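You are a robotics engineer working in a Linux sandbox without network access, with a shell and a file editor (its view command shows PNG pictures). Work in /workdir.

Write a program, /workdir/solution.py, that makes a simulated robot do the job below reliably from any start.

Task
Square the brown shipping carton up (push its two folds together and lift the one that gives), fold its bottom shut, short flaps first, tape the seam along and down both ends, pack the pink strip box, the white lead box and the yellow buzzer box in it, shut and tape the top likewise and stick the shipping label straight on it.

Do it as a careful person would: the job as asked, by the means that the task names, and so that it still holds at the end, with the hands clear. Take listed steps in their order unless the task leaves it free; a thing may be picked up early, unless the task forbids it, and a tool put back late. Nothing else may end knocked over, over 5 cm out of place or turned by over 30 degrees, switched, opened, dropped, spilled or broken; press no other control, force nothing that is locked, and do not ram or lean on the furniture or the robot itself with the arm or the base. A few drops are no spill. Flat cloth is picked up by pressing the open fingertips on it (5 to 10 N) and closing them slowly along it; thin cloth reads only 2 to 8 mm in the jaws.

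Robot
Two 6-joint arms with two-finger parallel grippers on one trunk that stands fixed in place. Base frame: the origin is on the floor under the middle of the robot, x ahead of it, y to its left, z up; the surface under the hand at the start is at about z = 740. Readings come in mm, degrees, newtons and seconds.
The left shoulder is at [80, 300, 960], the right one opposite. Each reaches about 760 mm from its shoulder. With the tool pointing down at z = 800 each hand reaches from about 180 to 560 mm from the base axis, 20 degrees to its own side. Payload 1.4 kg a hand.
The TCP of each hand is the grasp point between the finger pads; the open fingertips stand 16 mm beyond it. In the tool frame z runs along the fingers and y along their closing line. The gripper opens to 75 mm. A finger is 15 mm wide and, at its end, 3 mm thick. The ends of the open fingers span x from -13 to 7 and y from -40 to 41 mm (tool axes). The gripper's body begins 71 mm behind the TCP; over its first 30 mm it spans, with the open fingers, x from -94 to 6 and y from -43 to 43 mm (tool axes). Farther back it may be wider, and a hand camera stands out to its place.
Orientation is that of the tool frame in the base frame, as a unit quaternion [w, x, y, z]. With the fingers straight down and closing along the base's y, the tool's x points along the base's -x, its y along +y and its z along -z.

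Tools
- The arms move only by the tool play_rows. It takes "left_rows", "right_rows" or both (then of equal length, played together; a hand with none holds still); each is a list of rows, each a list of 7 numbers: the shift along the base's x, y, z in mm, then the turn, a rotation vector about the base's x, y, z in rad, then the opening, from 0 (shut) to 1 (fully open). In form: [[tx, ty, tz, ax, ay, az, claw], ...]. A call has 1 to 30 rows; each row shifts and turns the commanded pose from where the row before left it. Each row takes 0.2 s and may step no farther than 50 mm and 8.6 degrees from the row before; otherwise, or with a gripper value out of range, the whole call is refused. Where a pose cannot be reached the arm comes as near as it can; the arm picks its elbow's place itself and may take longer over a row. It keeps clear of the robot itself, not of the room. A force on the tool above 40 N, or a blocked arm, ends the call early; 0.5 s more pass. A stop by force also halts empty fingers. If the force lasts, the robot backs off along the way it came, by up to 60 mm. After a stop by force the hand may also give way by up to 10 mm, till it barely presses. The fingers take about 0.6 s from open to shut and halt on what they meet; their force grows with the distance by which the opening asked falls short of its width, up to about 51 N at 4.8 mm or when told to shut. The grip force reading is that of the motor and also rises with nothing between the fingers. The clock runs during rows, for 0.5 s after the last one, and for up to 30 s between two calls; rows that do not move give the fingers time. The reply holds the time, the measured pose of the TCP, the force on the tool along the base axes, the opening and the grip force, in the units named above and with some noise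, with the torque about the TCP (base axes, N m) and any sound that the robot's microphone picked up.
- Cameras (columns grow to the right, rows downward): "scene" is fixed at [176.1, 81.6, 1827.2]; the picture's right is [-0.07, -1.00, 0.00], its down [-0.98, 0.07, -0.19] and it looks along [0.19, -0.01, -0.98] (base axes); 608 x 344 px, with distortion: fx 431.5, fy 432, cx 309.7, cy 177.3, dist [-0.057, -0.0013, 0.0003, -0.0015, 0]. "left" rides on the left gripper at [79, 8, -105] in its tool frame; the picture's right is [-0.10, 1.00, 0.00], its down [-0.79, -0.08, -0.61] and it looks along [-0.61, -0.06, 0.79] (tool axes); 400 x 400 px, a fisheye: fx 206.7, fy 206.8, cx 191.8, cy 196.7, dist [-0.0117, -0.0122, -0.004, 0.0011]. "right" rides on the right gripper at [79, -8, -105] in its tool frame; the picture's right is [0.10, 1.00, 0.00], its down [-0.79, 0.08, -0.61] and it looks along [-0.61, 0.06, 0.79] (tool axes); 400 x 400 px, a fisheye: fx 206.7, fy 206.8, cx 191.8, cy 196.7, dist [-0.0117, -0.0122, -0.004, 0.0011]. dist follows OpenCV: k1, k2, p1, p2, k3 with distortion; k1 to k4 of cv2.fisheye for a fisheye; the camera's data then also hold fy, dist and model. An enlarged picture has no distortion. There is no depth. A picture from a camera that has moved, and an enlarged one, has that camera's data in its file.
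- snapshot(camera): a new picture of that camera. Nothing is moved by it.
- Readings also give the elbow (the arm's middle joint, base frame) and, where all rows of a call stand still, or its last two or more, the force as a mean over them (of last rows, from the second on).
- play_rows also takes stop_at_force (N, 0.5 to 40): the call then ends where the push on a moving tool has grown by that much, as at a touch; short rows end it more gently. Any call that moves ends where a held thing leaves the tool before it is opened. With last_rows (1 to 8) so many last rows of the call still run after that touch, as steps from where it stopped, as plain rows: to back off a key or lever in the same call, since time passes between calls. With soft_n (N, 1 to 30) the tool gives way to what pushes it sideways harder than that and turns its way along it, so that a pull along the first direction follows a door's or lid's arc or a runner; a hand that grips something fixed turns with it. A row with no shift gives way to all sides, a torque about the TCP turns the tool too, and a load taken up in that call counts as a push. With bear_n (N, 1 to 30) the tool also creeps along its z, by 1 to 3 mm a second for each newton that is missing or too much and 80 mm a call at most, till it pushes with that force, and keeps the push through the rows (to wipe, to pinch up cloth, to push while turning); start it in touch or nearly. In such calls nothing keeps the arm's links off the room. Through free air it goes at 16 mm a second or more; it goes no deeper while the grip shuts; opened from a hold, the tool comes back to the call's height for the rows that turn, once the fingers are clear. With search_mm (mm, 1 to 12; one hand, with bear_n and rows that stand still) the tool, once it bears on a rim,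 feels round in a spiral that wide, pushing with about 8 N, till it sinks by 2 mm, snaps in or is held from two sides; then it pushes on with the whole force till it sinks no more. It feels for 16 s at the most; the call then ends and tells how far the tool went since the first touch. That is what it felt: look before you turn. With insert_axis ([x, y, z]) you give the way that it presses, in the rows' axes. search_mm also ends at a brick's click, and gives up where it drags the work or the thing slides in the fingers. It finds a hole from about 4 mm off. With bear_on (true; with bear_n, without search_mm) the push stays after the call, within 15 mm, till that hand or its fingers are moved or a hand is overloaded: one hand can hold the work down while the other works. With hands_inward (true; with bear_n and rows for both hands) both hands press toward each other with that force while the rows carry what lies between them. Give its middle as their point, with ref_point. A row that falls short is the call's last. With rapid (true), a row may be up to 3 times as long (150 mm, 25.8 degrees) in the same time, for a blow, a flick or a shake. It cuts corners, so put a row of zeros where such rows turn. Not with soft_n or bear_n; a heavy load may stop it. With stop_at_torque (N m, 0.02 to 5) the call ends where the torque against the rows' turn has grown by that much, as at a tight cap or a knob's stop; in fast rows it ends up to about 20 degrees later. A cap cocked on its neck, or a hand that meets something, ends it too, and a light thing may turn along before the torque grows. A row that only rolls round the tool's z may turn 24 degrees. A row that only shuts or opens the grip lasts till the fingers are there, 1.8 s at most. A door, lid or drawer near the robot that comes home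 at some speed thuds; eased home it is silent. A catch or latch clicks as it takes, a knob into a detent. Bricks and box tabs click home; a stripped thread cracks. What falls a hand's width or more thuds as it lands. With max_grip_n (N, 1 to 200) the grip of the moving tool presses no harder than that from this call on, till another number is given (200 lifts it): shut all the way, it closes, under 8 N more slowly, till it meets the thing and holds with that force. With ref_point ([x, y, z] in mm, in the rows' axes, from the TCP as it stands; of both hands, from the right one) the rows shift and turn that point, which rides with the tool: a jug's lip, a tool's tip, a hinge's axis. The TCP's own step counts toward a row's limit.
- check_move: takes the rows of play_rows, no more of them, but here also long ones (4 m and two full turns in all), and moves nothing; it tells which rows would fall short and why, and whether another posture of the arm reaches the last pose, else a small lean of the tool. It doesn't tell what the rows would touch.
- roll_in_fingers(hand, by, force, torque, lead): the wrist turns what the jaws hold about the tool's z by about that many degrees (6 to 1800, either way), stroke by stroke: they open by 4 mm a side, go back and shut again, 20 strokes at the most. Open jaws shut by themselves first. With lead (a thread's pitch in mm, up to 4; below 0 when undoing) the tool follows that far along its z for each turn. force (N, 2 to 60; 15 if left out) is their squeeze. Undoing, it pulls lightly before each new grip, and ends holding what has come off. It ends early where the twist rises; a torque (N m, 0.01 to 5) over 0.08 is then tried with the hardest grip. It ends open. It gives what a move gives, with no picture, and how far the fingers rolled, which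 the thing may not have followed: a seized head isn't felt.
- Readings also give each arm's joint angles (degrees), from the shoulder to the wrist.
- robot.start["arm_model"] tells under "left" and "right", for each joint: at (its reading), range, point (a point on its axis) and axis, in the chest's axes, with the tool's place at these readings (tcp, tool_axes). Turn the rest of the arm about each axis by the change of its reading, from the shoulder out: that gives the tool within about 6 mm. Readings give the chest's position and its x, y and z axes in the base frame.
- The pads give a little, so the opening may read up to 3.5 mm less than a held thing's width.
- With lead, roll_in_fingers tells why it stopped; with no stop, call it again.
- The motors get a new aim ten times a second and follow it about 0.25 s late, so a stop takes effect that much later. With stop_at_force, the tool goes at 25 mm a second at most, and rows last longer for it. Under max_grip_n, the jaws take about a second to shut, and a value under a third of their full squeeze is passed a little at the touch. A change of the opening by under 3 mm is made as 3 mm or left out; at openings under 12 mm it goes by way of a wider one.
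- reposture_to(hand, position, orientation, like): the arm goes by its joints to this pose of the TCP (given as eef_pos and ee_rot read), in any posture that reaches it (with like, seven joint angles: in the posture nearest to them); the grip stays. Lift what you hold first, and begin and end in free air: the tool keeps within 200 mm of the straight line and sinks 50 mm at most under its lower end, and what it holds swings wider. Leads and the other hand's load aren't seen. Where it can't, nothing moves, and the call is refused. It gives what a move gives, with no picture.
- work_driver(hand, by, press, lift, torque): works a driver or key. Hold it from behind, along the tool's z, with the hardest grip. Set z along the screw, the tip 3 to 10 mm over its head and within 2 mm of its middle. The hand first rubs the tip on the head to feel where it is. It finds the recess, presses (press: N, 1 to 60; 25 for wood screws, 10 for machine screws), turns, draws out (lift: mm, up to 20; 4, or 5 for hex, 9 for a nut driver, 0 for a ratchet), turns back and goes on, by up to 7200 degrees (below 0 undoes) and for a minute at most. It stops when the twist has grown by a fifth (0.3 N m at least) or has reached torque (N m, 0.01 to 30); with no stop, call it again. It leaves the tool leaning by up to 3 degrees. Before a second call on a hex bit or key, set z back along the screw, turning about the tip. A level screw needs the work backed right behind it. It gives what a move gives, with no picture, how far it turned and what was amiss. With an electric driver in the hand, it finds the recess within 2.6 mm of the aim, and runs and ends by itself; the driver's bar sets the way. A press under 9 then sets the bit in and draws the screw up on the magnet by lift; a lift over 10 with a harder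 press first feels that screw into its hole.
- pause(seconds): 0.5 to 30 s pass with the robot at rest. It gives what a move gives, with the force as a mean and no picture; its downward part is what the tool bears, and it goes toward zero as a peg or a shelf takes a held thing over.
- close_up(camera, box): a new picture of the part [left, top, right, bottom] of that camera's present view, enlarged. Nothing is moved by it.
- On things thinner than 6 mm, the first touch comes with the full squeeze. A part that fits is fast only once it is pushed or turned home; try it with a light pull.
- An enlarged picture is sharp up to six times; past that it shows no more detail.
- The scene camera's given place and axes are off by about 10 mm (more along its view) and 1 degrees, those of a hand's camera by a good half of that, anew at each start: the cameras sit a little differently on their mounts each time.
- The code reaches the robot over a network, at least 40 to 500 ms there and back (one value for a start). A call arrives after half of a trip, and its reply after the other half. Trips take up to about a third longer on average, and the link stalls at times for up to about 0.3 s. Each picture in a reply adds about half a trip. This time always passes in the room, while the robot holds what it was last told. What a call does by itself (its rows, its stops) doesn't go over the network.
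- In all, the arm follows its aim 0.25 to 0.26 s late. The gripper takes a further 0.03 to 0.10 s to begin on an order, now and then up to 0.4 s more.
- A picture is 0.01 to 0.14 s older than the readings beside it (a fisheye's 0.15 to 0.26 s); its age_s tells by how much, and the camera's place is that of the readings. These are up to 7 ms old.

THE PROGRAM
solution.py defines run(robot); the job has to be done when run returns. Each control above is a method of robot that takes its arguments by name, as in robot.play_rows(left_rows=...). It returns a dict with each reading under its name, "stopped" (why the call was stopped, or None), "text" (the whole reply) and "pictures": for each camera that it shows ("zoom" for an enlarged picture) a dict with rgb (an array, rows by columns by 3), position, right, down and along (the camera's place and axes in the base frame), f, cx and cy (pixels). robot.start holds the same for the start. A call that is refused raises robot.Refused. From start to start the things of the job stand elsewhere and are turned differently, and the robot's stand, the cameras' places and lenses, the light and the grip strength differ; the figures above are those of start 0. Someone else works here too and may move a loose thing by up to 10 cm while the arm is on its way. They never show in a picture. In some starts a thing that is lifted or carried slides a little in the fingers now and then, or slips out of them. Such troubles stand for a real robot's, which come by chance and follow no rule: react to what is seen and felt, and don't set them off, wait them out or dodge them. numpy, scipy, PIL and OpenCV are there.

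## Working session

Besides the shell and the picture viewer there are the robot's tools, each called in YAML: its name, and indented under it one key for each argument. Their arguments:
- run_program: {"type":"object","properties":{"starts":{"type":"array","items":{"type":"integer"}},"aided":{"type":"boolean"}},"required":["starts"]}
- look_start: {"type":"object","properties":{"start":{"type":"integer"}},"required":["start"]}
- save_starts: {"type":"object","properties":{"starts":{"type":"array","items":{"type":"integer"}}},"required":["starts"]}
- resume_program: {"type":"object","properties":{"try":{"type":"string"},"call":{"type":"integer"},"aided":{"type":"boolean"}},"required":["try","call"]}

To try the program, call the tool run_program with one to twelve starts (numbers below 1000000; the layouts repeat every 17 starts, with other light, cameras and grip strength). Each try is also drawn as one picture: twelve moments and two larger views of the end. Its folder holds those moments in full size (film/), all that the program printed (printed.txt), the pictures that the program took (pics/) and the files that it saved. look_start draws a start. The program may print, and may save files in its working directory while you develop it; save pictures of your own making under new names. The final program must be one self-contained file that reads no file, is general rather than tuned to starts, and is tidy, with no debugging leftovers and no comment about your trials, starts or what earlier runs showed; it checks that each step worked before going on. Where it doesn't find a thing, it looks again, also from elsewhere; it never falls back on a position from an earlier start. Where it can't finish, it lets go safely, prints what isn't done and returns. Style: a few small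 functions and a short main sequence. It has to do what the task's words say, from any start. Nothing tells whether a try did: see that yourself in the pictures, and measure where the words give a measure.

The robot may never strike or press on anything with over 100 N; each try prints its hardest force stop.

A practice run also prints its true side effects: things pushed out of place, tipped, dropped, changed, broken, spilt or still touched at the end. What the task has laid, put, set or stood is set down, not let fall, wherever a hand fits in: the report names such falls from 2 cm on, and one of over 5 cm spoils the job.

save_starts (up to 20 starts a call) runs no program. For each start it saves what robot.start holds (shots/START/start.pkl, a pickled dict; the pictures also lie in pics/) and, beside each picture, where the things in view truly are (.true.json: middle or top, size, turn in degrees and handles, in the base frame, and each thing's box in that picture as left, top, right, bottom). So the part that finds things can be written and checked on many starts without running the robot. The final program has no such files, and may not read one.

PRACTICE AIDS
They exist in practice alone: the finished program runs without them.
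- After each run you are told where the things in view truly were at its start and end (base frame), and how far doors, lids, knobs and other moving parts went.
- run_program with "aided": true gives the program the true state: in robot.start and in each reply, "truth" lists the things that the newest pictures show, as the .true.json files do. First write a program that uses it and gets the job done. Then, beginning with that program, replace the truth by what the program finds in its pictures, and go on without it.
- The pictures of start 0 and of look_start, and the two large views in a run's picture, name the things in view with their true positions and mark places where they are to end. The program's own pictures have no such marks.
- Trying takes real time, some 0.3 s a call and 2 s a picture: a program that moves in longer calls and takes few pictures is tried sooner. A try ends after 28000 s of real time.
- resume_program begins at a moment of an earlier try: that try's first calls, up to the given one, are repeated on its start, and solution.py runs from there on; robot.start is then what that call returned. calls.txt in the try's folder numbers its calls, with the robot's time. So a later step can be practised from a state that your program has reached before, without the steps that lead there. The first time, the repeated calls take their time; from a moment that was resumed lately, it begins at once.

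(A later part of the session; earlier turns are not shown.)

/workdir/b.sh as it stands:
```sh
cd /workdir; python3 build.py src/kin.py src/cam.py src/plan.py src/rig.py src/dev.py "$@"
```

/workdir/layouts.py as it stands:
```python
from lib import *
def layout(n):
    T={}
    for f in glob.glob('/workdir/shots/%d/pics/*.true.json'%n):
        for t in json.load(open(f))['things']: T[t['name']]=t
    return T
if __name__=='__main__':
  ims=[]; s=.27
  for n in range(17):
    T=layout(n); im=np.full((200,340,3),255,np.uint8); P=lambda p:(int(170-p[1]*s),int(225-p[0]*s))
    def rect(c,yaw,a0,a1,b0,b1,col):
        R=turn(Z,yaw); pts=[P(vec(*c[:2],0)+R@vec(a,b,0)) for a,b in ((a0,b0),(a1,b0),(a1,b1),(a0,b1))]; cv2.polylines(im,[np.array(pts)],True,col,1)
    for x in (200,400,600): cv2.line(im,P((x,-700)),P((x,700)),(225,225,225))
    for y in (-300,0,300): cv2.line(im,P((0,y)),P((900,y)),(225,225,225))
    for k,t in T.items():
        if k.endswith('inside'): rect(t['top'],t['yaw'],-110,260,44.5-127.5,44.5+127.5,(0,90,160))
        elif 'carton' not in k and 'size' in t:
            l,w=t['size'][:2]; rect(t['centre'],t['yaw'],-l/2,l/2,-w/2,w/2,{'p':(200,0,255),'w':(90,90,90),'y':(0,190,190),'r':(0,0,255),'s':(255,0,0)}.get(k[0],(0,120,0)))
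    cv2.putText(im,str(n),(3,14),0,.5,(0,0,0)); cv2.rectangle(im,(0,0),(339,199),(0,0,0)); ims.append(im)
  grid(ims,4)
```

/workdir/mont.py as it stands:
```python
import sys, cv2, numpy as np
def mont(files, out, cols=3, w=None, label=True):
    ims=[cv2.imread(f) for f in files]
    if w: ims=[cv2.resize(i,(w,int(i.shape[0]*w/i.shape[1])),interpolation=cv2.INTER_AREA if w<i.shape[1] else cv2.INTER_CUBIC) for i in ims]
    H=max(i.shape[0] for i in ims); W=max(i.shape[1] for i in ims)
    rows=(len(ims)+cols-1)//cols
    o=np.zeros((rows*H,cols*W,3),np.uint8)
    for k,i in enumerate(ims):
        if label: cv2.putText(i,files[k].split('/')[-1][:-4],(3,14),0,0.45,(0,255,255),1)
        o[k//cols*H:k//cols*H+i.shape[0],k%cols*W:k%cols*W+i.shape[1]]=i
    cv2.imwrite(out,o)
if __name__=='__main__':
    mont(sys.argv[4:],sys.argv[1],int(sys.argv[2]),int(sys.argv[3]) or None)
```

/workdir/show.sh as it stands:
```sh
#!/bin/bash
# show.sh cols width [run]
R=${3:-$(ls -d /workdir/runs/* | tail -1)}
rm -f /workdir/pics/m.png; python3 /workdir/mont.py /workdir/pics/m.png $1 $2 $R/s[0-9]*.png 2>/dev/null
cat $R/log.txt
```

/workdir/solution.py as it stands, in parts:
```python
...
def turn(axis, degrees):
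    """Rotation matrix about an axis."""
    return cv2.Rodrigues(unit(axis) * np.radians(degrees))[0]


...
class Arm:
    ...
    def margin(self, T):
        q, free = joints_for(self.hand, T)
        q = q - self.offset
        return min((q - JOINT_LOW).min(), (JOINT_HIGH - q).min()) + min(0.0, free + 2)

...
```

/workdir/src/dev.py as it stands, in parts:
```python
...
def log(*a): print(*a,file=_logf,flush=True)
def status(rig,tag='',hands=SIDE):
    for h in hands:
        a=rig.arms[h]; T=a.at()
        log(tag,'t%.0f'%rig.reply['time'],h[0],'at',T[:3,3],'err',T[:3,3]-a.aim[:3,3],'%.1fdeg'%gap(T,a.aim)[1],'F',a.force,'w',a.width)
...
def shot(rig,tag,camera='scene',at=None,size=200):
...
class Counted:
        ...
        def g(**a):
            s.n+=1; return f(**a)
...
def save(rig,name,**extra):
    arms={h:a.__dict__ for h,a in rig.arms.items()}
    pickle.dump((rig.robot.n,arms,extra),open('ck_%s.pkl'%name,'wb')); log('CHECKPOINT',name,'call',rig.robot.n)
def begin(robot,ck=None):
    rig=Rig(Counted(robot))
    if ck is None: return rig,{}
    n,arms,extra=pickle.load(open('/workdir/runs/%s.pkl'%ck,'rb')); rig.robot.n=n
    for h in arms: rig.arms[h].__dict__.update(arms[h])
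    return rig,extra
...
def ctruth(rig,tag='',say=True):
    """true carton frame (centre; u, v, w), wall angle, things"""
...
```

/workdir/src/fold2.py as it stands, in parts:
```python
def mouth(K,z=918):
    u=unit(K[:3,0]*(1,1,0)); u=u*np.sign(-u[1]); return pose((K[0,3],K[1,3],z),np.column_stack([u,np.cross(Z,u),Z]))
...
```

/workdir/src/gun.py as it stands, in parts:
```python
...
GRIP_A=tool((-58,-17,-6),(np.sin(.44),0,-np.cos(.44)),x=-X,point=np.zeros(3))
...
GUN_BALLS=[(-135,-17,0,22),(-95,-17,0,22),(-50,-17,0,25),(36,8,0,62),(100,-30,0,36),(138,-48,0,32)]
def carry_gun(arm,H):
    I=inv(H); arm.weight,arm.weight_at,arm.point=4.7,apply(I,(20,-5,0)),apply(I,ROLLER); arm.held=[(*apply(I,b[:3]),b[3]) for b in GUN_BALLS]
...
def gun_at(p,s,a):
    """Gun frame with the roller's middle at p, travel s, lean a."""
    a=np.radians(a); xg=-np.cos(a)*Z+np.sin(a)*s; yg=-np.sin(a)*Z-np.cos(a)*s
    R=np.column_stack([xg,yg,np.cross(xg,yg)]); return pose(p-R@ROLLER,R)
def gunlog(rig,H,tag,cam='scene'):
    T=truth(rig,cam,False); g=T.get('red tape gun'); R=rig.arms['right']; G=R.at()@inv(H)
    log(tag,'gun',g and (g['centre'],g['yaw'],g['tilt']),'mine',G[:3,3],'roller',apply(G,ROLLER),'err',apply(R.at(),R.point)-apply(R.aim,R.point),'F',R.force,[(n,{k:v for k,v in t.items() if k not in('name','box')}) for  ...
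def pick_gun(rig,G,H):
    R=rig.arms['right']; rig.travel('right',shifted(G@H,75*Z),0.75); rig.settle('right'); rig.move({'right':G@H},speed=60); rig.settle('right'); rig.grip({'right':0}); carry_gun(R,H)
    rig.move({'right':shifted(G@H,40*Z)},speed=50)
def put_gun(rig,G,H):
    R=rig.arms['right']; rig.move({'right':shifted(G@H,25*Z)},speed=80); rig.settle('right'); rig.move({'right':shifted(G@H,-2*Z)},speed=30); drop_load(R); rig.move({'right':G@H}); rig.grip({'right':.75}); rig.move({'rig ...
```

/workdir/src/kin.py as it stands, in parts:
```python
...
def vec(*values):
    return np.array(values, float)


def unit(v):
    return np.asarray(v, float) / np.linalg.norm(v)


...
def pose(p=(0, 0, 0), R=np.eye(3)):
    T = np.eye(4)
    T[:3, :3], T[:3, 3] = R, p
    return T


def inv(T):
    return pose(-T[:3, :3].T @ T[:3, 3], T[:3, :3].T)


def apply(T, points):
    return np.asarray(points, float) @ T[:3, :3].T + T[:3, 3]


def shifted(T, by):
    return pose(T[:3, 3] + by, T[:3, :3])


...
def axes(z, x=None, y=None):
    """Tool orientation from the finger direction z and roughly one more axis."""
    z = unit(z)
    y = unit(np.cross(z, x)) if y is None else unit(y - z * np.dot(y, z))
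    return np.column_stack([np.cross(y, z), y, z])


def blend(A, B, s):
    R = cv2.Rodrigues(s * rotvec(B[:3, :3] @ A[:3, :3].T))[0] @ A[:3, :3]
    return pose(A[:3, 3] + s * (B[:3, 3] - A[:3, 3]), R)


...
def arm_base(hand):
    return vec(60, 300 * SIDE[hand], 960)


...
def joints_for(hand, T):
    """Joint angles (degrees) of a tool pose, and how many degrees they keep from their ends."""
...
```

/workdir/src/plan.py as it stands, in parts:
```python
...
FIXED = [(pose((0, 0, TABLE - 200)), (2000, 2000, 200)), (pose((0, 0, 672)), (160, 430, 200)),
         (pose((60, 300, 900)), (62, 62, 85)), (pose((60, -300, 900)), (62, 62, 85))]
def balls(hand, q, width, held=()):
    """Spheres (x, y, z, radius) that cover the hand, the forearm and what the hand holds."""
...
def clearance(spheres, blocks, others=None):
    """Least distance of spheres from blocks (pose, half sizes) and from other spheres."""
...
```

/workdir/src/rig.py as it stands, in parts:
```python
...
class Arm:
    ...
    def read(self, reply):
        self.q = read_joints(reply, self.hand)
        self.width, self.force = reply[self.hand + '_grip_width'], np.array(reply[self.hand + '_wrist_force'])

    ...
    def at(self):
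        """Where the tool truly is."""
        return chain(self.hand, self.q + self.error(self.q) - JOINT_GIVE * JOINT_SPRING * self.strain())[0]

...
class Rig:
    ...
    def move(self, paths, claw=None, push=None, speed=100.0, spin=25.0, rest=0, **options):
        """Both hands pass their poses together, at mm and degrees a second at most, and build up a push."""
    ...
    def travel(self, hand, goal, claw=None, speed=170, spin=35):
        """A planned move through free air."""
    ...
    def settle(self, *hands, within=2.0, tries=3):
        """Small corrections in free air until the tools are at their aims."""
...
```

View /workdir/pics/m.png

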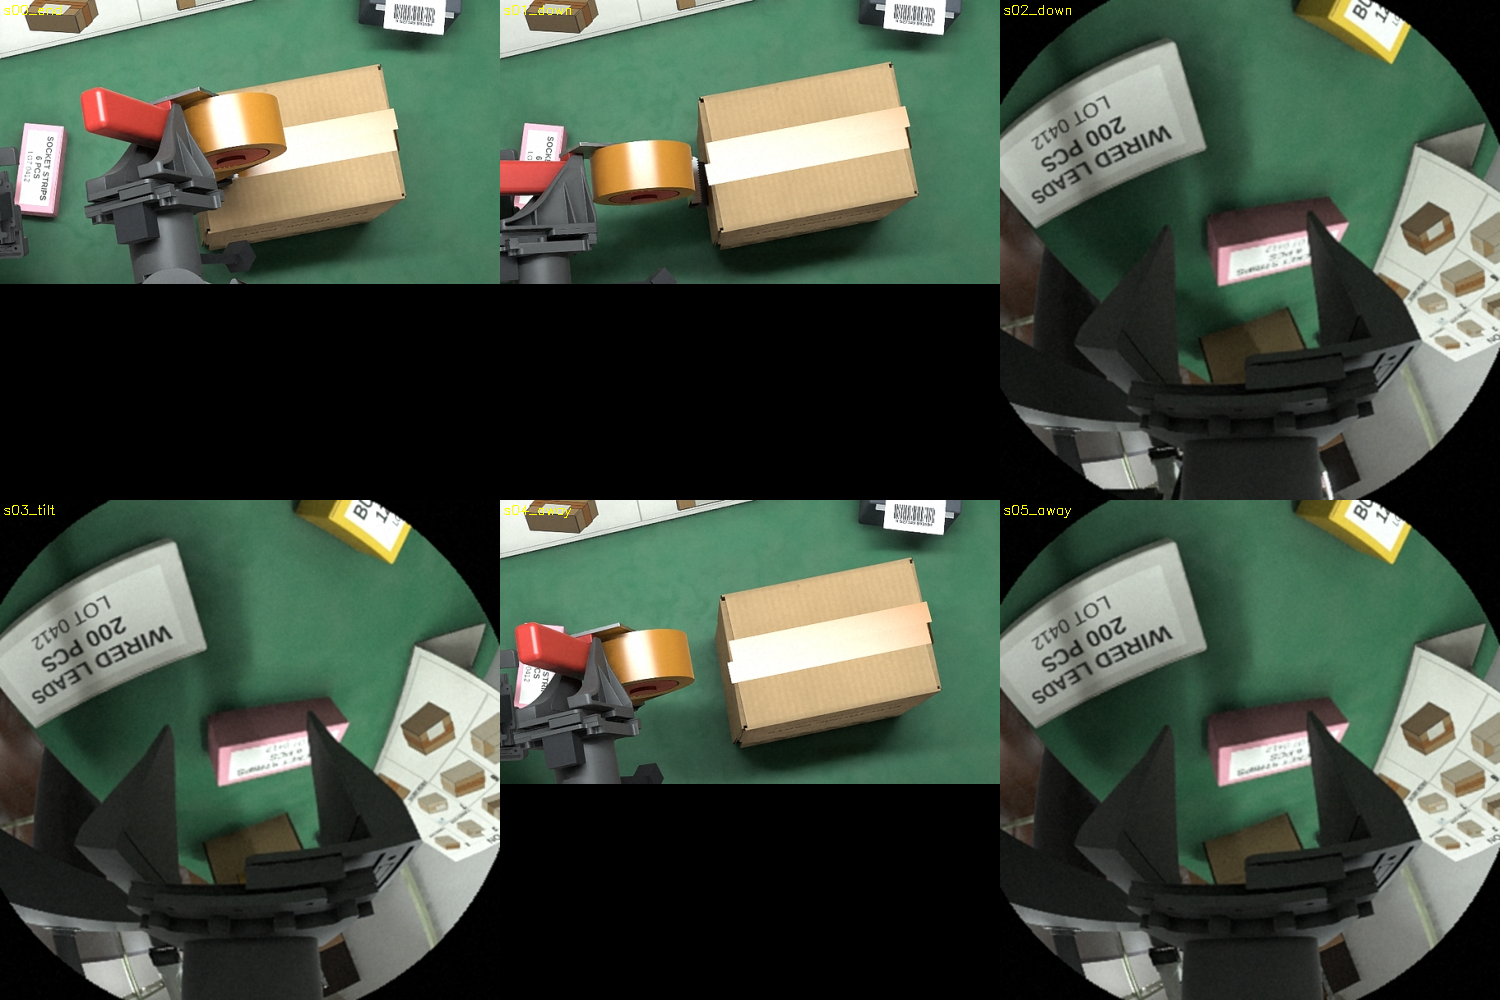

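```bash
cd /workdir && cat runs/070_start0/log.txt | cut -c1-200; cat > t4.py <<'E'
from lib import *
from plan import *
TIP=vec(-3,0,16)
def tool(p,z,x=None,y=None,point=TIP):
    R=axes(z,x=x,y=y); return pose(np.asarray(p,float)-R@point,R)
exec(open('src/gun.py').read())
def grip(kind,b,hx):
    b=np.radians(b); return tool((hx,-17,-5),(np.sin(b),0,-np.cos(b)),x=-X if kind=='A' else X,point=np.zeros(3))
def stroke(c,psi,z,a0=25):
    s=vec(np.cos(np.radians(psi)),np.sin(np.radians(psi)),0); P=lambda d,h:vec(*c,z+h)+s*d
    return [gun_at(P(d,h),s,a) for d,h,a in ((-150,-50,a0),(-120,-50,a0),(-120,13,a0),(0,13,20),(105,13,-20),(120,0,-55),(120,-55,-55),(130,-55,-30),(160,-70,-25))]
if __name__=='__main__':
  for kind in 'AB':
   for b in ((0,25,40,55) if kind=='A' else (-20,0,20)):
    H=grip(kind,b,-45); out=[]
    for psi in (140,150,160,170,180,195):
      best=(-99,)
      for cx in range(340,500,20):
        for cy in range(-200,201,40):
          m=99;cl=99
          for z in (920,845):
            for G in stroke((cx,cy),psi,z):
              q,f=joints_for('right',G@H); m=min(m,f)
              if m<best[0]: break
              cl=min(cl,clearance(balls('right',q,22,[(*apply(inv(H),g[:3]),g[3]) for g in GUN_BALLS]),FIXED[1:3]))
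          sc=min(m,cl)
          if sc>best[0]: best=(round(sc),cx,cy,round(m),round(cl))
      out.append((psi,best))
    print(kind,b,out)
E
time python3 t4.py
```

```text
ready gun ([436.0, -307.0, 1020.0], 92.0, 92) mine [ 423.9 -303.7 1010.4] roller [ 413.4 -205.4  897.3] err [ 1.2 -1.  -0.7] F [ 3.6 -1.7 -3. ] [] []
[-27.5 -17.9   6.7]
near gun ([422.0, -284.0, 975.0], 94.0, 92) mine [ 422.2 -285.4  977.1] roller [ 410.9 -180.4  870.2] err [ 1.  -0.   0.2] F [ 0.1  0.8 -1.6] [] []
touch gun ([422.0, -270.0, 980.0], 92.0, 92) mine [ 422.3 -269.8  981.8] roller [ 410.9 -165.4  874.4] err [2.7 0.1 4.4] F [ 3.5 -6.9 -4.6] [] ['heard: rip']
    th=87 bB=90 fB=90 lB=90 lT=-1 rB=90 | c [394.  -41.3 866.3] yaw -83.3 uz -0.00 v [-0.  0. -1.] 
up gun ([415.0, -243.0, 1033.0], 96.0, 93) mine [ 416.3 -243.6 1033. ] roller [ 397.4 -132.7  933.5] err [-10.8  32.8  20.5] F [ 0.2  0.  -6.1] [] ['heard: rip, rip']
    th=87 bB=90 bT=2 fB=90 lB=90 lT=-1 rB=90 | c [394.  -41.4 866.4] yaw -83.4 uz 0.00 v [-0. -0. -1.] 
edge gun ([413.0, -242.0, 1039.0], 99.0, 90) mine [ 413.8 -241.9 1039.6] roller [ 396.2 -138.6  931.9] err [-10.5  14.    0.9] F [0.2 0.  1.3] [] []
    th=87 bB=90 bT=2 fB=90 lB=90 lT=-1 rB=90 | c [394.  -41.4 866.4] yaw -83.4 uz 0.00 v [-0. -0. -1.] 
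top gun ([410.0, -171.0, 1044.0], 93.0, 91) mine [ 411.9 -171.8 1045.7] roller [403.2 -72.5 933.3] err [ 5.9 -1.4  2.3] F [-1.7 -2.6  3.6] [] ['heard: rip, rip']
    th=87 bB=90 fB=90 lB=90 lT=-1 rB=90 | c [394.  -41.3 866.3] yaw -83.3 uz -0.00 v [-0.  0. -1.] 
CHECKPOINT half call 213
lift gun ([399.0, -107.0, 1110.0], 45.0, 91) mine [ 402.1 -109.9 1110.1] roller [397.  -58.1 969.1] err [0.8 3.1 1.1] F [-2.  -2.7 -7.1] [] []
    th=87 bB=90 bT=2 fB=90 lB=90 lT=-1 rB=90 | c [394.  -41.4 866.4] yaw -83.4 uz 0.00 v [-0. -0. -1.] 
A 0 [(140, (-42, 340, -120, -42, -31)), (150, (-42, 340, -80, -42, -31)), (160, (-42, 340, 0, -42, -31)), (170, (-42, 340, 40, -42, -34)), (180, (-42, 340, 40, -42, -35)), (195, (-50, 340, 80, -50, -33))]
A 25 [(140, (-36, 460, -200, -36, 27)), (150, (-34, 440, -160, -34, 8)), (160, (-33, 400, -120, -33, -10)), (170, (-35, 360, -40, -35, -22)), (180, (-46, 340, 0, -46, -35)), (195, (-99,))]
A 40 [(140, (-48, 460, -160, -48, 25)), (150, (-49, 420, -80, -49, 5)), (160, (-47, 380, -40, -47, 1)), (170, (-53, 340, 0, -53, -34)), (180, (-98, 340, 40, -98, -35)), (195, (-99,))]
A 55 [(140, (-47, 340, 0, -47, -14)), (150, (-55, 340, 120, -55, -51)), (160, (-65, 340, 40, -65, -30)), (170, (-99,)), (180, (-99,)), (195, (-99,))]
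B -20 [(140, (-9, 480, 160, 10, -9)), (150, (-10, 480, 200, 8, -10)), (160, (-12, 460, 120, -12, -12)), (170, (-15, 400, 160, -15, -12)), (180, (-24, 360, 160, -24, -24)), (195, (-55, 340, 120, -55, -33))]
B 0 [(140, (25, 480, 80, 25, 36)), (150, (16, 480, 80, 16, 32)), (160, (6, 420, 80, 6, 9)), (170, (-6, 380, 120, -6, -6)), (180, (-21, 380, 40, -21, -8)), (195, (-51, 340, 80, -51, -33))]
B 20 [(140, (25, 440, -80, 27, 25)), (150, (15, 400, -40, 21, 15)), (160, (-15, 380, 0, -15, 1)), (170, (-34, 340, 80, -31, -34)), (180, (-73, 340, 40, -73, -35)), (195, (-99,))]
real	0m6.626s
user	0m6.686s
sys	0m0.052s
```

```bash
cd /workdir && cat > t5.py <<'E'
from t4 import *
import itertools
def apart(a,b): return (np.linalg.norm(a[:,None,:3]-b[:,:3],axis=2)-a[:,3:]-b[:,3]).min()
for b in (0,15):
  H=grip('B',b,-42); held=[(*apply(inv(H),g[:3]),g[3]) for g in GUN_BALLS]
  for psi in (110,120,130,140,150):
    res=[]
    s=vec(np.cos(np.radians(psi)),np.sin(np.radians(psi)),0); n=np.cross(s,Z)
    for cx in (340,380,420,460):
      for cy in (-240,-180,-120,-60,0,60):
        m=99;cl=99;RB={}
        for z in (920,845):
          RB[z]=[]
          for k,G in enumerate(stroke((cx,cy),psi,z)):
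            q,f=joints_for('right',G@H); m=min(m,f); B=balls('right',q,22,held); cl=min(cl,clearance(B,FIXED[1:3]))
            if k>=4: RB[z].append(B)
        if min(m,cl)<8: continue
        best=(-999,)
        for d,w,tl,az in itertools.product((-70,-20,30),(0,50),(15,35,55),(-130,-100,-70,-40)):
          sc=999
          for z in (920,845):
            dirn=vec(np.cos(np.radians(az)),np.sin(np.radians(az)),0)*np.sin(np.radians(tl))-Z*np.cos(np.radians(tl))
            T=tool(vec(cx,cy,z)+s*d+n*w,dirn,x=-Z); q,f=joints_for('left',T); B=balls('left',q,0)
            sc=min(sc,f*3,min(apart(B,R) for R in RB[z]))
          if sc>best[0]: best=(round(sc),d,w,tl,az)
        res.append((best,cx,cy,round(m),round(cl)))
    print(b,psi,sorted(res)[::-1][:3])
E
time python3 t5.py
```

```text
0 110 [((-21, 30, 50, 55, -100), 380, -120, 10, 34), ((-22, -20, 50, 55, -100), 380, -60, 8, 34), ((-25, 30, 50, 55, -100), 460, 60, 9, 38)]
0 120 [((-10, -20, 50, 55, -100), 380, -60, 13, 16), ((-11, -20, 50, 55, -100), 380, -120, 9, 16), ((-15, 30, 50, 55, -100), 420, 0, 17, 32)]
0 130 [((-6, -20, 50, 55, -100), 420, -60, 10, 20), ((-8, -20, 50, 55, -100), 420, 0, 20, 20), ((-9, 30, 50, 55, -100), 460, -60, 12, 36)]
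0 140 [((10, -20, 50, 55, -100), 460, 0, 12, 31), ((-3, 30, 50, 55, -100), 460, 60, 21, 30)]
0 150 [((24, -20, 50, 55, -100), 460, 60, 12, 17)]
15 110 [((-21, 30, 50, 55, -100), 380, -120, 17, 27), ((-21, 30, 50, 55, -100), 380, -180, 19, 27), ((-27, 30, 50, 55, -100), 420, 0, 19, 13)]
15 120 [((-10, -20, 50, 55, -100), 380, -60, 22, 11), ((-11, -20, 50, 55, -100), 380, -120, 22, 11), ((-13, -20, 50, 55, -100), 380, -180, 23, 11)]
15 130 [((19, -20, 50, 55, -100), 420, -180, 20, 25), ((2, -20, 50, 55, -100), 420, -120, 27, 25), ((-6, -20, 50, 55, -100), 420, -60, 33, 25)]
15 140 [((35, -70, 50, 55, -100), 420, -60, 28, 18), ((24, -20, 50, 55, -100), 460, -60, 28, 32), ((24, -20, 50, 55, -100), 420, 0, 34, 18)]
15 150 [((70, -70, 50, 55, -100), 420, -60, 21, 15), ((58, -70, 50, 55, -100), 420, 0, 27, 15)]
real	0m5.112s
user	0m5.117s
sys	0m0.067s
```

```bash
cd /workdir && cat runs/070_start0/solution.py | tail -22 | cut -c1-330; cat runs/069_start0/log.txt | cut -c1-200; cat > t6.py <<'E'
from t4 import *
def end_tool(S,side,p,b,lean=0,finger=0):
    b=np.radians(b); R=turn(X,lean)@axes(vec(-side*np.sin(b),0,-np.cos(b)),x=vec(side,0,-1))
    return S@pose(vec(*p)-R@TIP-turn(X,lean)@Y*finger,R)
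def SF(c,psi,z): return pose((*c,z),turn(Z,psi-180))
if __name__=='__main__':
  for z in (920,845):
    for h,s in (('left',-1),('right',1)):
        for b in (-15,0,15,34):
            print(z,h,b,[round(margin(h,end_tool(SF((420,-60),psi,z),s,(s*85,0,0),b))) for psi in (80,90,110,130,150,160)])
E
python3 t6.py
```

```text
    T=truth(rig,cam,False); g=T.get('red tape gun'); R=rig.arms['right']; G=R.at()@inv(H)
    log(tag,'gun',g and (g['centre'],g['yaw'],g['tilt']),'mine',G[:3,3],'roller',apply(G,ROLLER),'err',apply(R.at(),R.point)-apply(R.aim,R.point),'F',R.force,[(n,{k:v for k,v in t.items() if k not in('name','box')}) for n,t in T.items() if 'tape' in n and 'gun' not in n],[l for l in rig.reply['text'].split('\n') if 'sound' in l 
def pick_gun(rig,G,H):
    R=rig.arms['right']; rig.travel('right',shifted(G@H,75*Z),0.75); rig.settle('right'); rig.move({'right':G@H},speed=60); rig.settle('right'); rig.grip({'right':0}); carry_gun(R,H)
    rig.move({'right':shifted(G@H,40*Z)},speed=50)
def put_gun(rig,G,H):
    R=rig.arms['right']; rig.move({'right':shifted(G@H,25*Z)},speed=80); rig.settle('right'); rig.move({'right':shifted(G@H,-2*Z)},speed=30); drop_load(R); rig.move({'right':G@H}); rig.grip({'right':.75}); rig.move({'right':shifted(G@H,75*Z)})


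def run(robot):
    rig,ex=begin(robot,'069_start0/ck_ready'); S=ex['S']; R=rig.arms['right']; u=S[:3,0]
    g=gunlog(rig,GRIP_B,'ready'); G=R.at()@inv(GRIP_B); G[:3,3]=g['centre']; H=inv(G)@R.at(); log(H[:3,3]); carry_gun(R,H)
    t=lambda uu,h,a:gun_at(apply(S,(uu,0,h)),-u,a)@H
    rig.move({'right':t(140,-48,25)}); rig.settle('right'); gunlog(rig,H,'near')
    rig.move({'right':t(125,-48,25)},push={'right':-5*u},speed=20); gunlog(rig,H,'touch'); ctruth(rig); shot(rig,'touch',at=(400,-150,900),size=100)
    rig.move({'right':t(125,-5,25)},speed=25); gunlog(rig,H,'up'); ctruth(rig)
    A=np.radians([20,45,70,90])
    rig.move({'right':[t(112+13*np.cos(a),13*np.sin(a),22) for a in A]},push={'right':[-(5+3*np.sin(a))*(u*np.cos(a)+Z*np.sin(a)) for a in A]},speed=20); gunlog(rig,H,'edge'); ctruth(rig); shot(rig,'edge',at=(400,-150,900),size=100)
    rig.move({'right':t(30,13,22)},speed=30); gunlog(rig,H,'top'); ctruth(rig); shot(rig,'top',at=(400,-100,900),size=120); save(rig,'half',S=S,H=H)
    rig.move({'right':t(20,50,0)},push={'right':0*Z},speed=30); gunlog(rig,H,'lift'); ctruth(rig); shot(rig,'lift',at=(400,-100,900),size=120); shot(rig,'l','left')


    th=87 bB=90 bT=2 fB=90 lB=90 lT=-1 rB=90 | c [393.5 -40.4 866.3] yaw -83.5 uz -0.00 v [ 0.  0. -1.] 
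A gun ([553.0, -389.0, 809.0], -10.0, 2) mine [ 550.1 -392.6  807.6] roller [ 679.9 -468.3  810.8] err [ 7.3 -3.   1.8] F [-0.9  0.1 -7.4] [] []
put gun ([384.0, -378.0, 769.0], 58.0, 0) mine [ 378.6 -373.1  842.6] roller [ 497.  -280.6  842.5] err [ 3.4 -3.2 -0.9] F [ 0.   0.1 -1.9] [] []
(array([-28. ,  31.5, 118. ,  30.5,   0. ,  94. ]), np.float64(23.956631370675865))
B gun ([394.0, -383.0, 806.0], 59.0, 1) mine [ 384.9 -378.2  805.6] roller [ 502.6 -284.8  806.4] err [ 0.8 -0.1 -2.6] F [ 1.1 -0.2 -7.4] [] []
(array([-10.1, -25.9, 154.2, -38.3,  16.6,  22. ]), np.float64(20.78667767269232))
ready gun ([436.0, -307.0, 1020.0], 92.0, 92) mine [ 423.9 -303.7 1010.4] roller [ 413.4 -205.4  897.3] err [ 1.2 -1.  -0.7] F [ 3.6 -1.7 -3. ] [] []
    th=87 bB=90 fB=90 lB=90 lT=-1 rB=90 | c [393.9 -41.3 866.3] yaw -83.4 uz -0.00 v [-0.  0. -1.] 
CHECKPOINT ready call 192
920 left -15 [-37, -41, -46, -49, -48, -46]
920 left 0 [-7, -3, 1, 3, 2, 1]
920 left 15 [11, 18, 26, 30, 29, 26]
920 left 34 [26, 37, 53, 60, 58, 53]
920 right -15 [1, 4, 9, 16, 1, -9]
920 right 0 [15, 14, 12, 9, -3, -13]
920 right 15 [26, 22, 12, -1, -26, -37]
920 right 34 [40, 30, 8, -28, -74, -93]
845 left -15 [-11, -15, -20, -23, -22, -20]
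845 left 0 [15, 17, 19, 20, 20, 19]
845 left 15 [28, 34, 42, 45, 44, 42]
845 left 34 [41, 53, 65, 58, 60, 65]
845 right -15 [16, 19, 25, 22, 1, -9]
845 right 0 [30, 29, 27, 16, -3, -13]
845 right 15 [42, 38, 27, 9, -9, -18]
845 right 34 [56, 44, 20, -2, -48, -68]
```

```bash
cd /workdir && cat > src/tape.py <<'E'
def natural(h,p,tilt=25,roll=0):
    out=unit((np.asarray(p,float)-arm_base(h))*(1,1,0)); a=np.radians(tilt)
    return tool(p,out*np.sin(a)-Z*np.cos(a),x=turn(out*np.sin(a)-Z*np.cos(a),roll)@(-out-Z))
def SF(c,psi,z): return pose((*c,z),turn(Z,psi-180))
def drag_turn(rig,S,goal):
    u=S[:3,0]; r=lambda F,z:natural('right',apply(F,(85,0,z)))
    rig.travel('right',r(S,35),0); rig.move({'right':r(S,1)},push={'right':-7*Z},speed=40)
    held=inv(S)@rig.arms['left'].aim; Fs=[blend(S,goal,s) for s in np.linspace(0,1,7)[1:]]
    rig.move({'left':[F@held for F in Fs],'right':[r(F,1) for F in Fs]},speed=45)
    rig.move({'right':r(goal,45)},push={'right':0*Z},speed=60)
def grip_b(b=15,hx=-42):
    b=np.radians(b); return tool((hx,-17,-5),(np.sin(b),0,-np.cos(b)),x=X,point=np.zeros(3))
def true_h(rig,H):
    R=rig.arms['right']; g=gunlog(rig,H,'true'); G=R.at()@inv(H); G[:3,3]=g['centre']; H=inv(G)@R.at(); carry_gun(R,H); return H
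E
cat > src/e26.py <<'E'
def run(robot):
    rig,ex=begin(robot,'067_start0/ck_shut'); K,th,T=ctruth(rig); S=mouth(K); R=rig.arms['right']
    drag_turn(rig,S,SF((420,-60),150,918)); K,th,T=ctruth(rig,'turned'); status(rig); shot(rig,'turned',at=(400,-50,900),size=220)
    G=pose((542,-391,769),turn(Z,-10)); pick_gun(rig,G,GRIP_A)
    G2=pose((375,-400,769),turn(Z,58)); rig.move({'right':[shifted(blend(G,G2,s)@GRIP_A,40*Z) for s in (.25,.5,.75,1)]}); put_gun(rig,G2,GRIP_A); g=gunlog(rig,GRIP_A,'put','right')
    G2=pose(g['centre'],turn(Z,g['yaw'])); H=grip_b(); log(joints_for('right',G2@H)); rig.blocks['gun']=(G2,(160,70,32))
    pick_gun(rig,G2,H); del rig.blocks['gun']; gunlog(rig,H,'B','right'); rig.move({'right':shifted(R.aim,100*Z)})
    K,th,T=ctruth(rig); S=mouth(K); P=gun_at(apply(S,(155,0,-45)),-S[:3,0],25)@H; log(joints_for('right',P))
    rig.travel('right',P); rig.settle('right'); H=true_h(rig,H); shot(rig,'ready',at=(420,-100,900),size=220); shot(rig,'ready','right'); shot(rig,'ready','left'); save(rig,'ready',S=S,H=H)
E
./b.sh src/fold2.py src/fold3.py src/gun.py src/tape.py src/e26.py
```

```text
(no output)
```

resume_program:
  try: "067_start0"
  call: 153
  aided: true

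```text
start 0: the program ran to its end; ended at 256 s after 44 calls; force stops 0; side effects: ship carton back bottom is still touched; ship carton front bottom is still touched; tape gun is still touched; tape gun does not stay where it was left; picture: runs/073_start0/film.png
truly, at the start (base frame, mm): pink strip box middle [420.0, 270.0, 758.0], turned 171.0 degrees; brown shipping carton inside top [348.0, 84.0, 818.0], turned -87.0 degrees; white lead box middle [317.0, 406.0, 759.0], turned -175.0 degrees; yellow buzzer box middle [477.0, 471.0, 757.0], turned 65.0 degrees; shipping label middle [613.0, -229.0, 815.0], turned -101.0 degrees; brown shipping carton back bottom flap middle [311.0, -68.0, 751.0], turned to 0.0 degrees (shut 90.0, open 0.0); brown shipping carton front bottom flap middle [303.0, 81.0, 742.0], turned to 0.0 degrees (shut 90.0, open 0.0); brown shipping carton left bottom flap middle [306.0, 117.0, 748.0], turned to 0.0 degrees (shut 90.0, open 0.0); brown shipping carton back wall middle [400.0, -64.0, 751.0], turned to 178.0 degrees (shut 90.0, open 0.0); brown shipping carton left wall middle [390.0, 121.0, 748.0], turned to 2.0 degrees (shut 90.0, open 0.0); brown shipping carton back top flap middle [489.0, -59.0, 751.0], turned to 0.0 degrees (shut 90.0, open 0.0); brown shipping carton front top flap middle [481.0, 91.0, 742.0], turned to 0.0 degrees (shut 90.0, open 0.0); brown shipping carton left top flap middle [475.0, 126.0, 748.0], turned to 0.0 degrees (shut 90.0, open 0.0)
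truly, at the end (base frame, mm): brown shipping carton middle [373.0, -121.0, 866.0], turned -40.0 degrees; pink strip box middle [420.0, 270.0, 758.0], turned 171.0 degrees; brown shipping carton inside top [423.0, -62.0, 911.0], turned -40.0 degrees; white lead box middle [317.0, 406.0, 759.0], turned -175.0 degrees; yellow buzzer box middle [477.0, 471.0, 757.0], turned 65.0 degrees; shipping label middle [613.0, -229.0, 815.0], turned -101.0 degrees; brown shipping carton left bottom flap middle [368.0, -18.0, 913.0], turned to 89.7 degrees (shut 90.0, open 0.0); red tape gun middle [636.0, -234.0, 987.0], turned 139.0 degrees; brown shipping carton left wall middle [340.0, 8.0, 866.0], turned to 87.4 degrees (shut 90.0, open 0.0); brown shipping carton front bottom flap middle [398.0, -92.0, 917.0], turned to 89.3 degrees (shut 90.0, open 0.0); brown shipping carton back bottom flap middle [458.0, -31.0, 940.0], turned to 52.9 degrees (shut 90.0, open 0.0); brown shipping carton left top flap middle [339.0, 9.0, 781.0], turned to -1.2 degrees (shut 90.0, open 0.0); brown shipping carton back wall middle [477.0, -8.0, 866.0], turned to 92.6 degrees (shut 90.0, open 0.0); brown shipping carton right bottom flap middle [482.0, -111.0, 913.0], turned to 89.6 degrees (shut 90.0, open 0.0); brown shipping carton front top flap middle [373.0, -120.0, 778.0], turned to 1.5 degrees (shut 90.0, open 0.0); brown shipping carton right wall middle [510.0, -137.0, 866.0], turned to 87.4 degrees (shut 90.0, open 0.0)
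truly, parts that move: brown shipping carton back bottom flap turns from 90 (shut) to 0 (open) degrees: 0 at the start, 0 to 90.3 on the way, 52.9 at the end; brown shipping carton front bottom flap turns from 90 (shut) to 0 (open) degrees: 0 at the start, 0 to 90.3 on the way, 89.3 at the end; brown shipping carton left bottom flap turns from 90 (shut) to 0 (open) degrees: 0 at the start, 0 to 90 on the way, 89.7 at the end; brown shipping carton back wall turns from 90 (shut) to 0 (open) degrees: 178 at the start, 92.5 to 178 on the way, 92.6 at the end; brown shipping carton left wall turns from 90 (shut) to 0 (open) degrees: 2 at the start, 2 to 87.5 on the way, 87.4 at the end; brown shipping carton back top flap turns from 90 (shut) to 0 (open) degrees: 0 at the start, 0 to 16.5 on the way, 4.8 at the end; brown shipping carton front top flap turns from 90 (shut) to 0 (open) degrees: 0 at the start, -3.6 to 1.5 on the way, 1.5 at the end; brown shipping carton left top flap turns from 90 (shut) to 0 (open) degrees: 0 at the start, -1.2 to 0 on the way, -1.2 at the end
```

```bash
cd /workdir && ./show.sh 2 600 | cut -c1-220
```

```text
    th=87 bB=90 bT=2 fB=90 lB=90 lT=-1 rB=90 | c [393.5 -40.4 866.3] yaw -83.5 uz -0.00 v [ 0.  0. -1.] 
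   turned th=87 bB=58 fB=90 fT=-3 lB=90 lT=-1 rB=90 | c [427.6 -65.  866. ] yaw -43.3 uz -0.00 v [-0. -0. -1.] 
 t208 l at [337.   -5.8 935.4] err [0.4 6.  2.8] 1.4deg F [-3.3  5.4  9.3] w 74.6
 t208 r at [ 483.1 -119.1  971.7] err [ -1.8 -12.7  -4.6] 3.5deg F [-2.8 -2.4  0.3] w 0.0
put gun ([381.0, -410.0, 769.0], 58.0, 0) mine [ 375.8 -402.   841.6] roller [ 493.8 -309.1  841.2] err [ 0.7 -2.2 -1.8] F [ 0.4  0.  -1.8] [] []
(array([-40.3,  37.3, 112.8,  32. ,  14.8,  81.4]), np.float64(36.59294762345603))
B gun ([391.0, -415.0, 807.0], 59.0, 1) mine [ 381.7 -408.9  805.5] roller [ 499.1 -315.1  805.6] err [ 0.3  1.7 -3.4] F [ 0.1  0.3 -6.8] [] []
    th=87 bB=53 fB=89 fT=1 lB=90 lT=-1 rB=90 | c [425.1 -64.3 866.3] yaw -40.4 uz 0.00 v [-0. -0. -1.] 
(array([-7.8, 39.6, 70. ,  9.1, 60.7,  0.3]), np.float64(27.257683541718663))
true gun ([636.0, -234.0, 988.0], 139.0, 90) mine [ 622.6 -234.5  978.3] roller [ 541.2 -165.9  872.2] err [-1.9 -1.1 -0.8] F [-1.3  1.4 -3.2] [] []
CHECKPOINT ready call 197
```

View /workdir/pics/m.png

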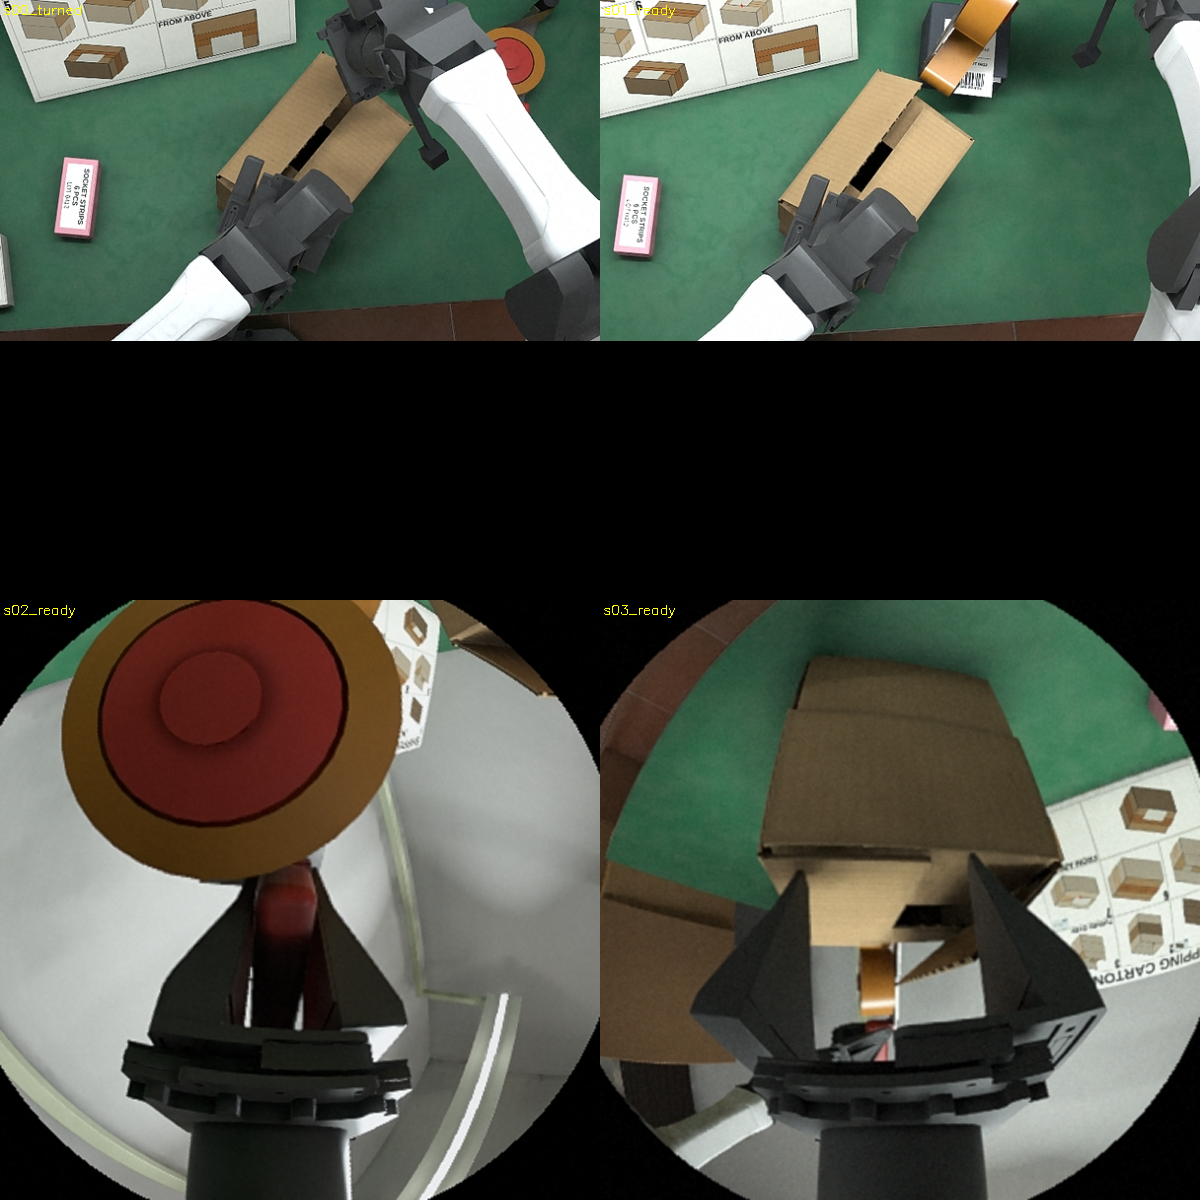

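```bash
cd /workdir && cat > t5.py <<'E'
from t4 import *
import itertools
def apart(a,b): return (np.linalg.norm(a[:,None,:3]-b[:,:3],axis=2)-a[:,3:]-b[:,3]).min()
def fin(c,psi,z):
    s=vec(np.cos(np.radians(psi)),np.sin(np.radians(psi)),0); P=lambda d,h:vec(*c,z+h)+s*d
    return [gun_at(P(d,h),s,a) for d,h,a in ((0,13,10),(100,13,-25),(120,0,-52),(120,-50,-52),(130,-50,-30),(160,-65,-25))]
for b in (0,15,30):
  H=grip('B',b,-42); held=[(*apply(inv(H),g[:3]),g[3]) for g in GUN_BALLS]
  for psi in (120,130,140,150,160):
    res=[]
    s=vec(np.cos(np.radians(psi)),np.sin(np.radians(psi)),0); n=np.cross(s,Z)
    for cx in (380,420,460):
      for cy in (-130,-90,-50,0):
        m=99;cl=99;RB={}
        for z in (920,845):
          RB[z]=[]
          for k,G in enumerate(fin((cx,cy),psi,z)):
            q,f=joints_for('right',G@H); m=min(m,f); B=balls('right',q,22,held); cl=min(cl,clearance(B,FIXED[1:3]))
            if k>=1: RB[z].append(B)
        if min(m,cl)<5: continue
        best=(-999,)
        for d,w,tl,az,ro in itertools.product((-95,-60,-20),(30,55),(25,45,60),(-150,-125,-100,-70),(0,-60,60)):
          sc=999
          for z in (920,845):
            dirn=vec(np.cos(np.radians(az)),np.sin(np.radians(az)),0)*np.sin(np.radians(tl))-Z*np.cos(np.radians(tl))
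            T=tool(vec(cx,cy,z)+s*d+n*w,dirn,x=turn(dirn,ro)@-Z); q,f=joints_for('left',T)
            sc=min(sc,f*4)
            if sc<best[0]: break
            B=balls('left',q,0); sc=min(sc,min(apart(B,R) for R in RB[z]))
          if sc>best[0]: best=(round(sc),d,w,tl,az,ro)
        res.append((best,cx,cy,round(m),round(cl)))
    print(b,psi,sorted(res)[::-1][:3])
E
time python3 t5.py; python3 layouts.py
```

```text
0 120 [((-7, -60, 55, 60, -100, -60), 380, -130, 10, 27), ((-9, -20, 55, 60, -100, 0), 380, -90, 15, 27), ((-12, -20, 55, 60, -100, 0), 380, -50, 21, 27)]
0 130 [((29, -60, 55, 60, -100, -60), 380, -90, 8, 14), ((19, -20, 55, 60, -100, -60), 380, -50, 13, 14), ((16, -20, 55, 60, -100, -60), 420, -90, 9, 33)]
0 140 [((62, -60, 55, 60, -100, -60), 380, -50, 6, 7), ((53, -20, 55, 60, -100, -60), 420, -50, 6, 22), ((45, -20, 55, 60, -100, -60), 380, 0, 13, 7)]
0 150 [((75, -20, 55, 60, -100, -60), 420, 0, 5, 21), ((48, -20, 30, 60, -100, -60), 460, 0, 6, 31)]
0 160 []
15 120 [((-7, -60, 55, 60, -100, -60), 380, -130, 24, 21), ((-9, -20, 55, 60, -100, 0), 380, -90, 23, 21), ((-12, -20, 55, 60, -100, 0), 380, -50, 23, 21)]
15 130 [((44, -60, 55, 60, -100, -60), 380, -130, 28, 16), ((29, -20, 55, 60, -100, -60), 420, -130, 30, 35), ((29, -60, 55, 60, -100, -60), 380, -90, 29, 16)]
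15 140 [((75, -60, 55, 60, -100, -60), 380, -130, 18, 16), ((73, -60, 55, 60, -100, -60), 380, -90, 26, 16), ((62, -20, 55, 60, -100, -60), 420, -90, 27, 28)]
15 150 [((99, -60, 55, 60, -100, -60), 380, -90, 16, 16), ((99, -60, 55, 60, -100, -60), 380, -130, 8, 16), ((95, -60, 55, 60, -100, -60), 380, -50, 23, 16)]
15 160 [((109, -60, 55, 60, -100, -60), 380, -50, 12, 10), ((108, -60, 55, 60, -100, -60), 380, 0, 23, 10), ((91, -60, 30, 60, -100, -60), 420, -50, 11, 28)]
30 120 [((-7, -60, 55, 60, -100, -60), 380, -130, 20, 37), ((-12, -20, 55, 60, -100, 0), 380, -90, 19, 37), ((-14, -20, 30, 60, -100, 0), 380, -50, 19, 18)]
30 130 [((44, -60, 55, 60, -100, -60), 380, -130, 23, 37), ((29, -20, 55, 60, -100, -60), 420, -130, 28, 40), ((29, -60, 55, 60, -100, -60), 380, -90, 23, 37)]
30 140 [((75, -60, 55, 60, -100, -60), 380, -130, 27, 36), ((73, -60, 55, 60, -100, -60), 380, -90, 27, 36), ((62, -20, 55, 60, -100, -60), 420, -90, 32, 37)]
30 150 [((99, -60, 55, 60, -100, -60), 380, -90, 31, 21), ((99, -60, 55, 60, -100, -60), 380, -130, 23, 21), ((95, -60, 55, 60, -100, -60), 380, -50, 32, 21)]
30 160 [((109, -60, 55, 60, -100, -60), 380, -50, 25, 10), ((109, -60, 55, 60, -100, -60), 380, -90, 17, 10), ((109, -60, 55, 60, -100, -60), 380, -130, 10, 10)]
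real	0m8.180s
user	0m7.995s
sys	0m0.125s
```

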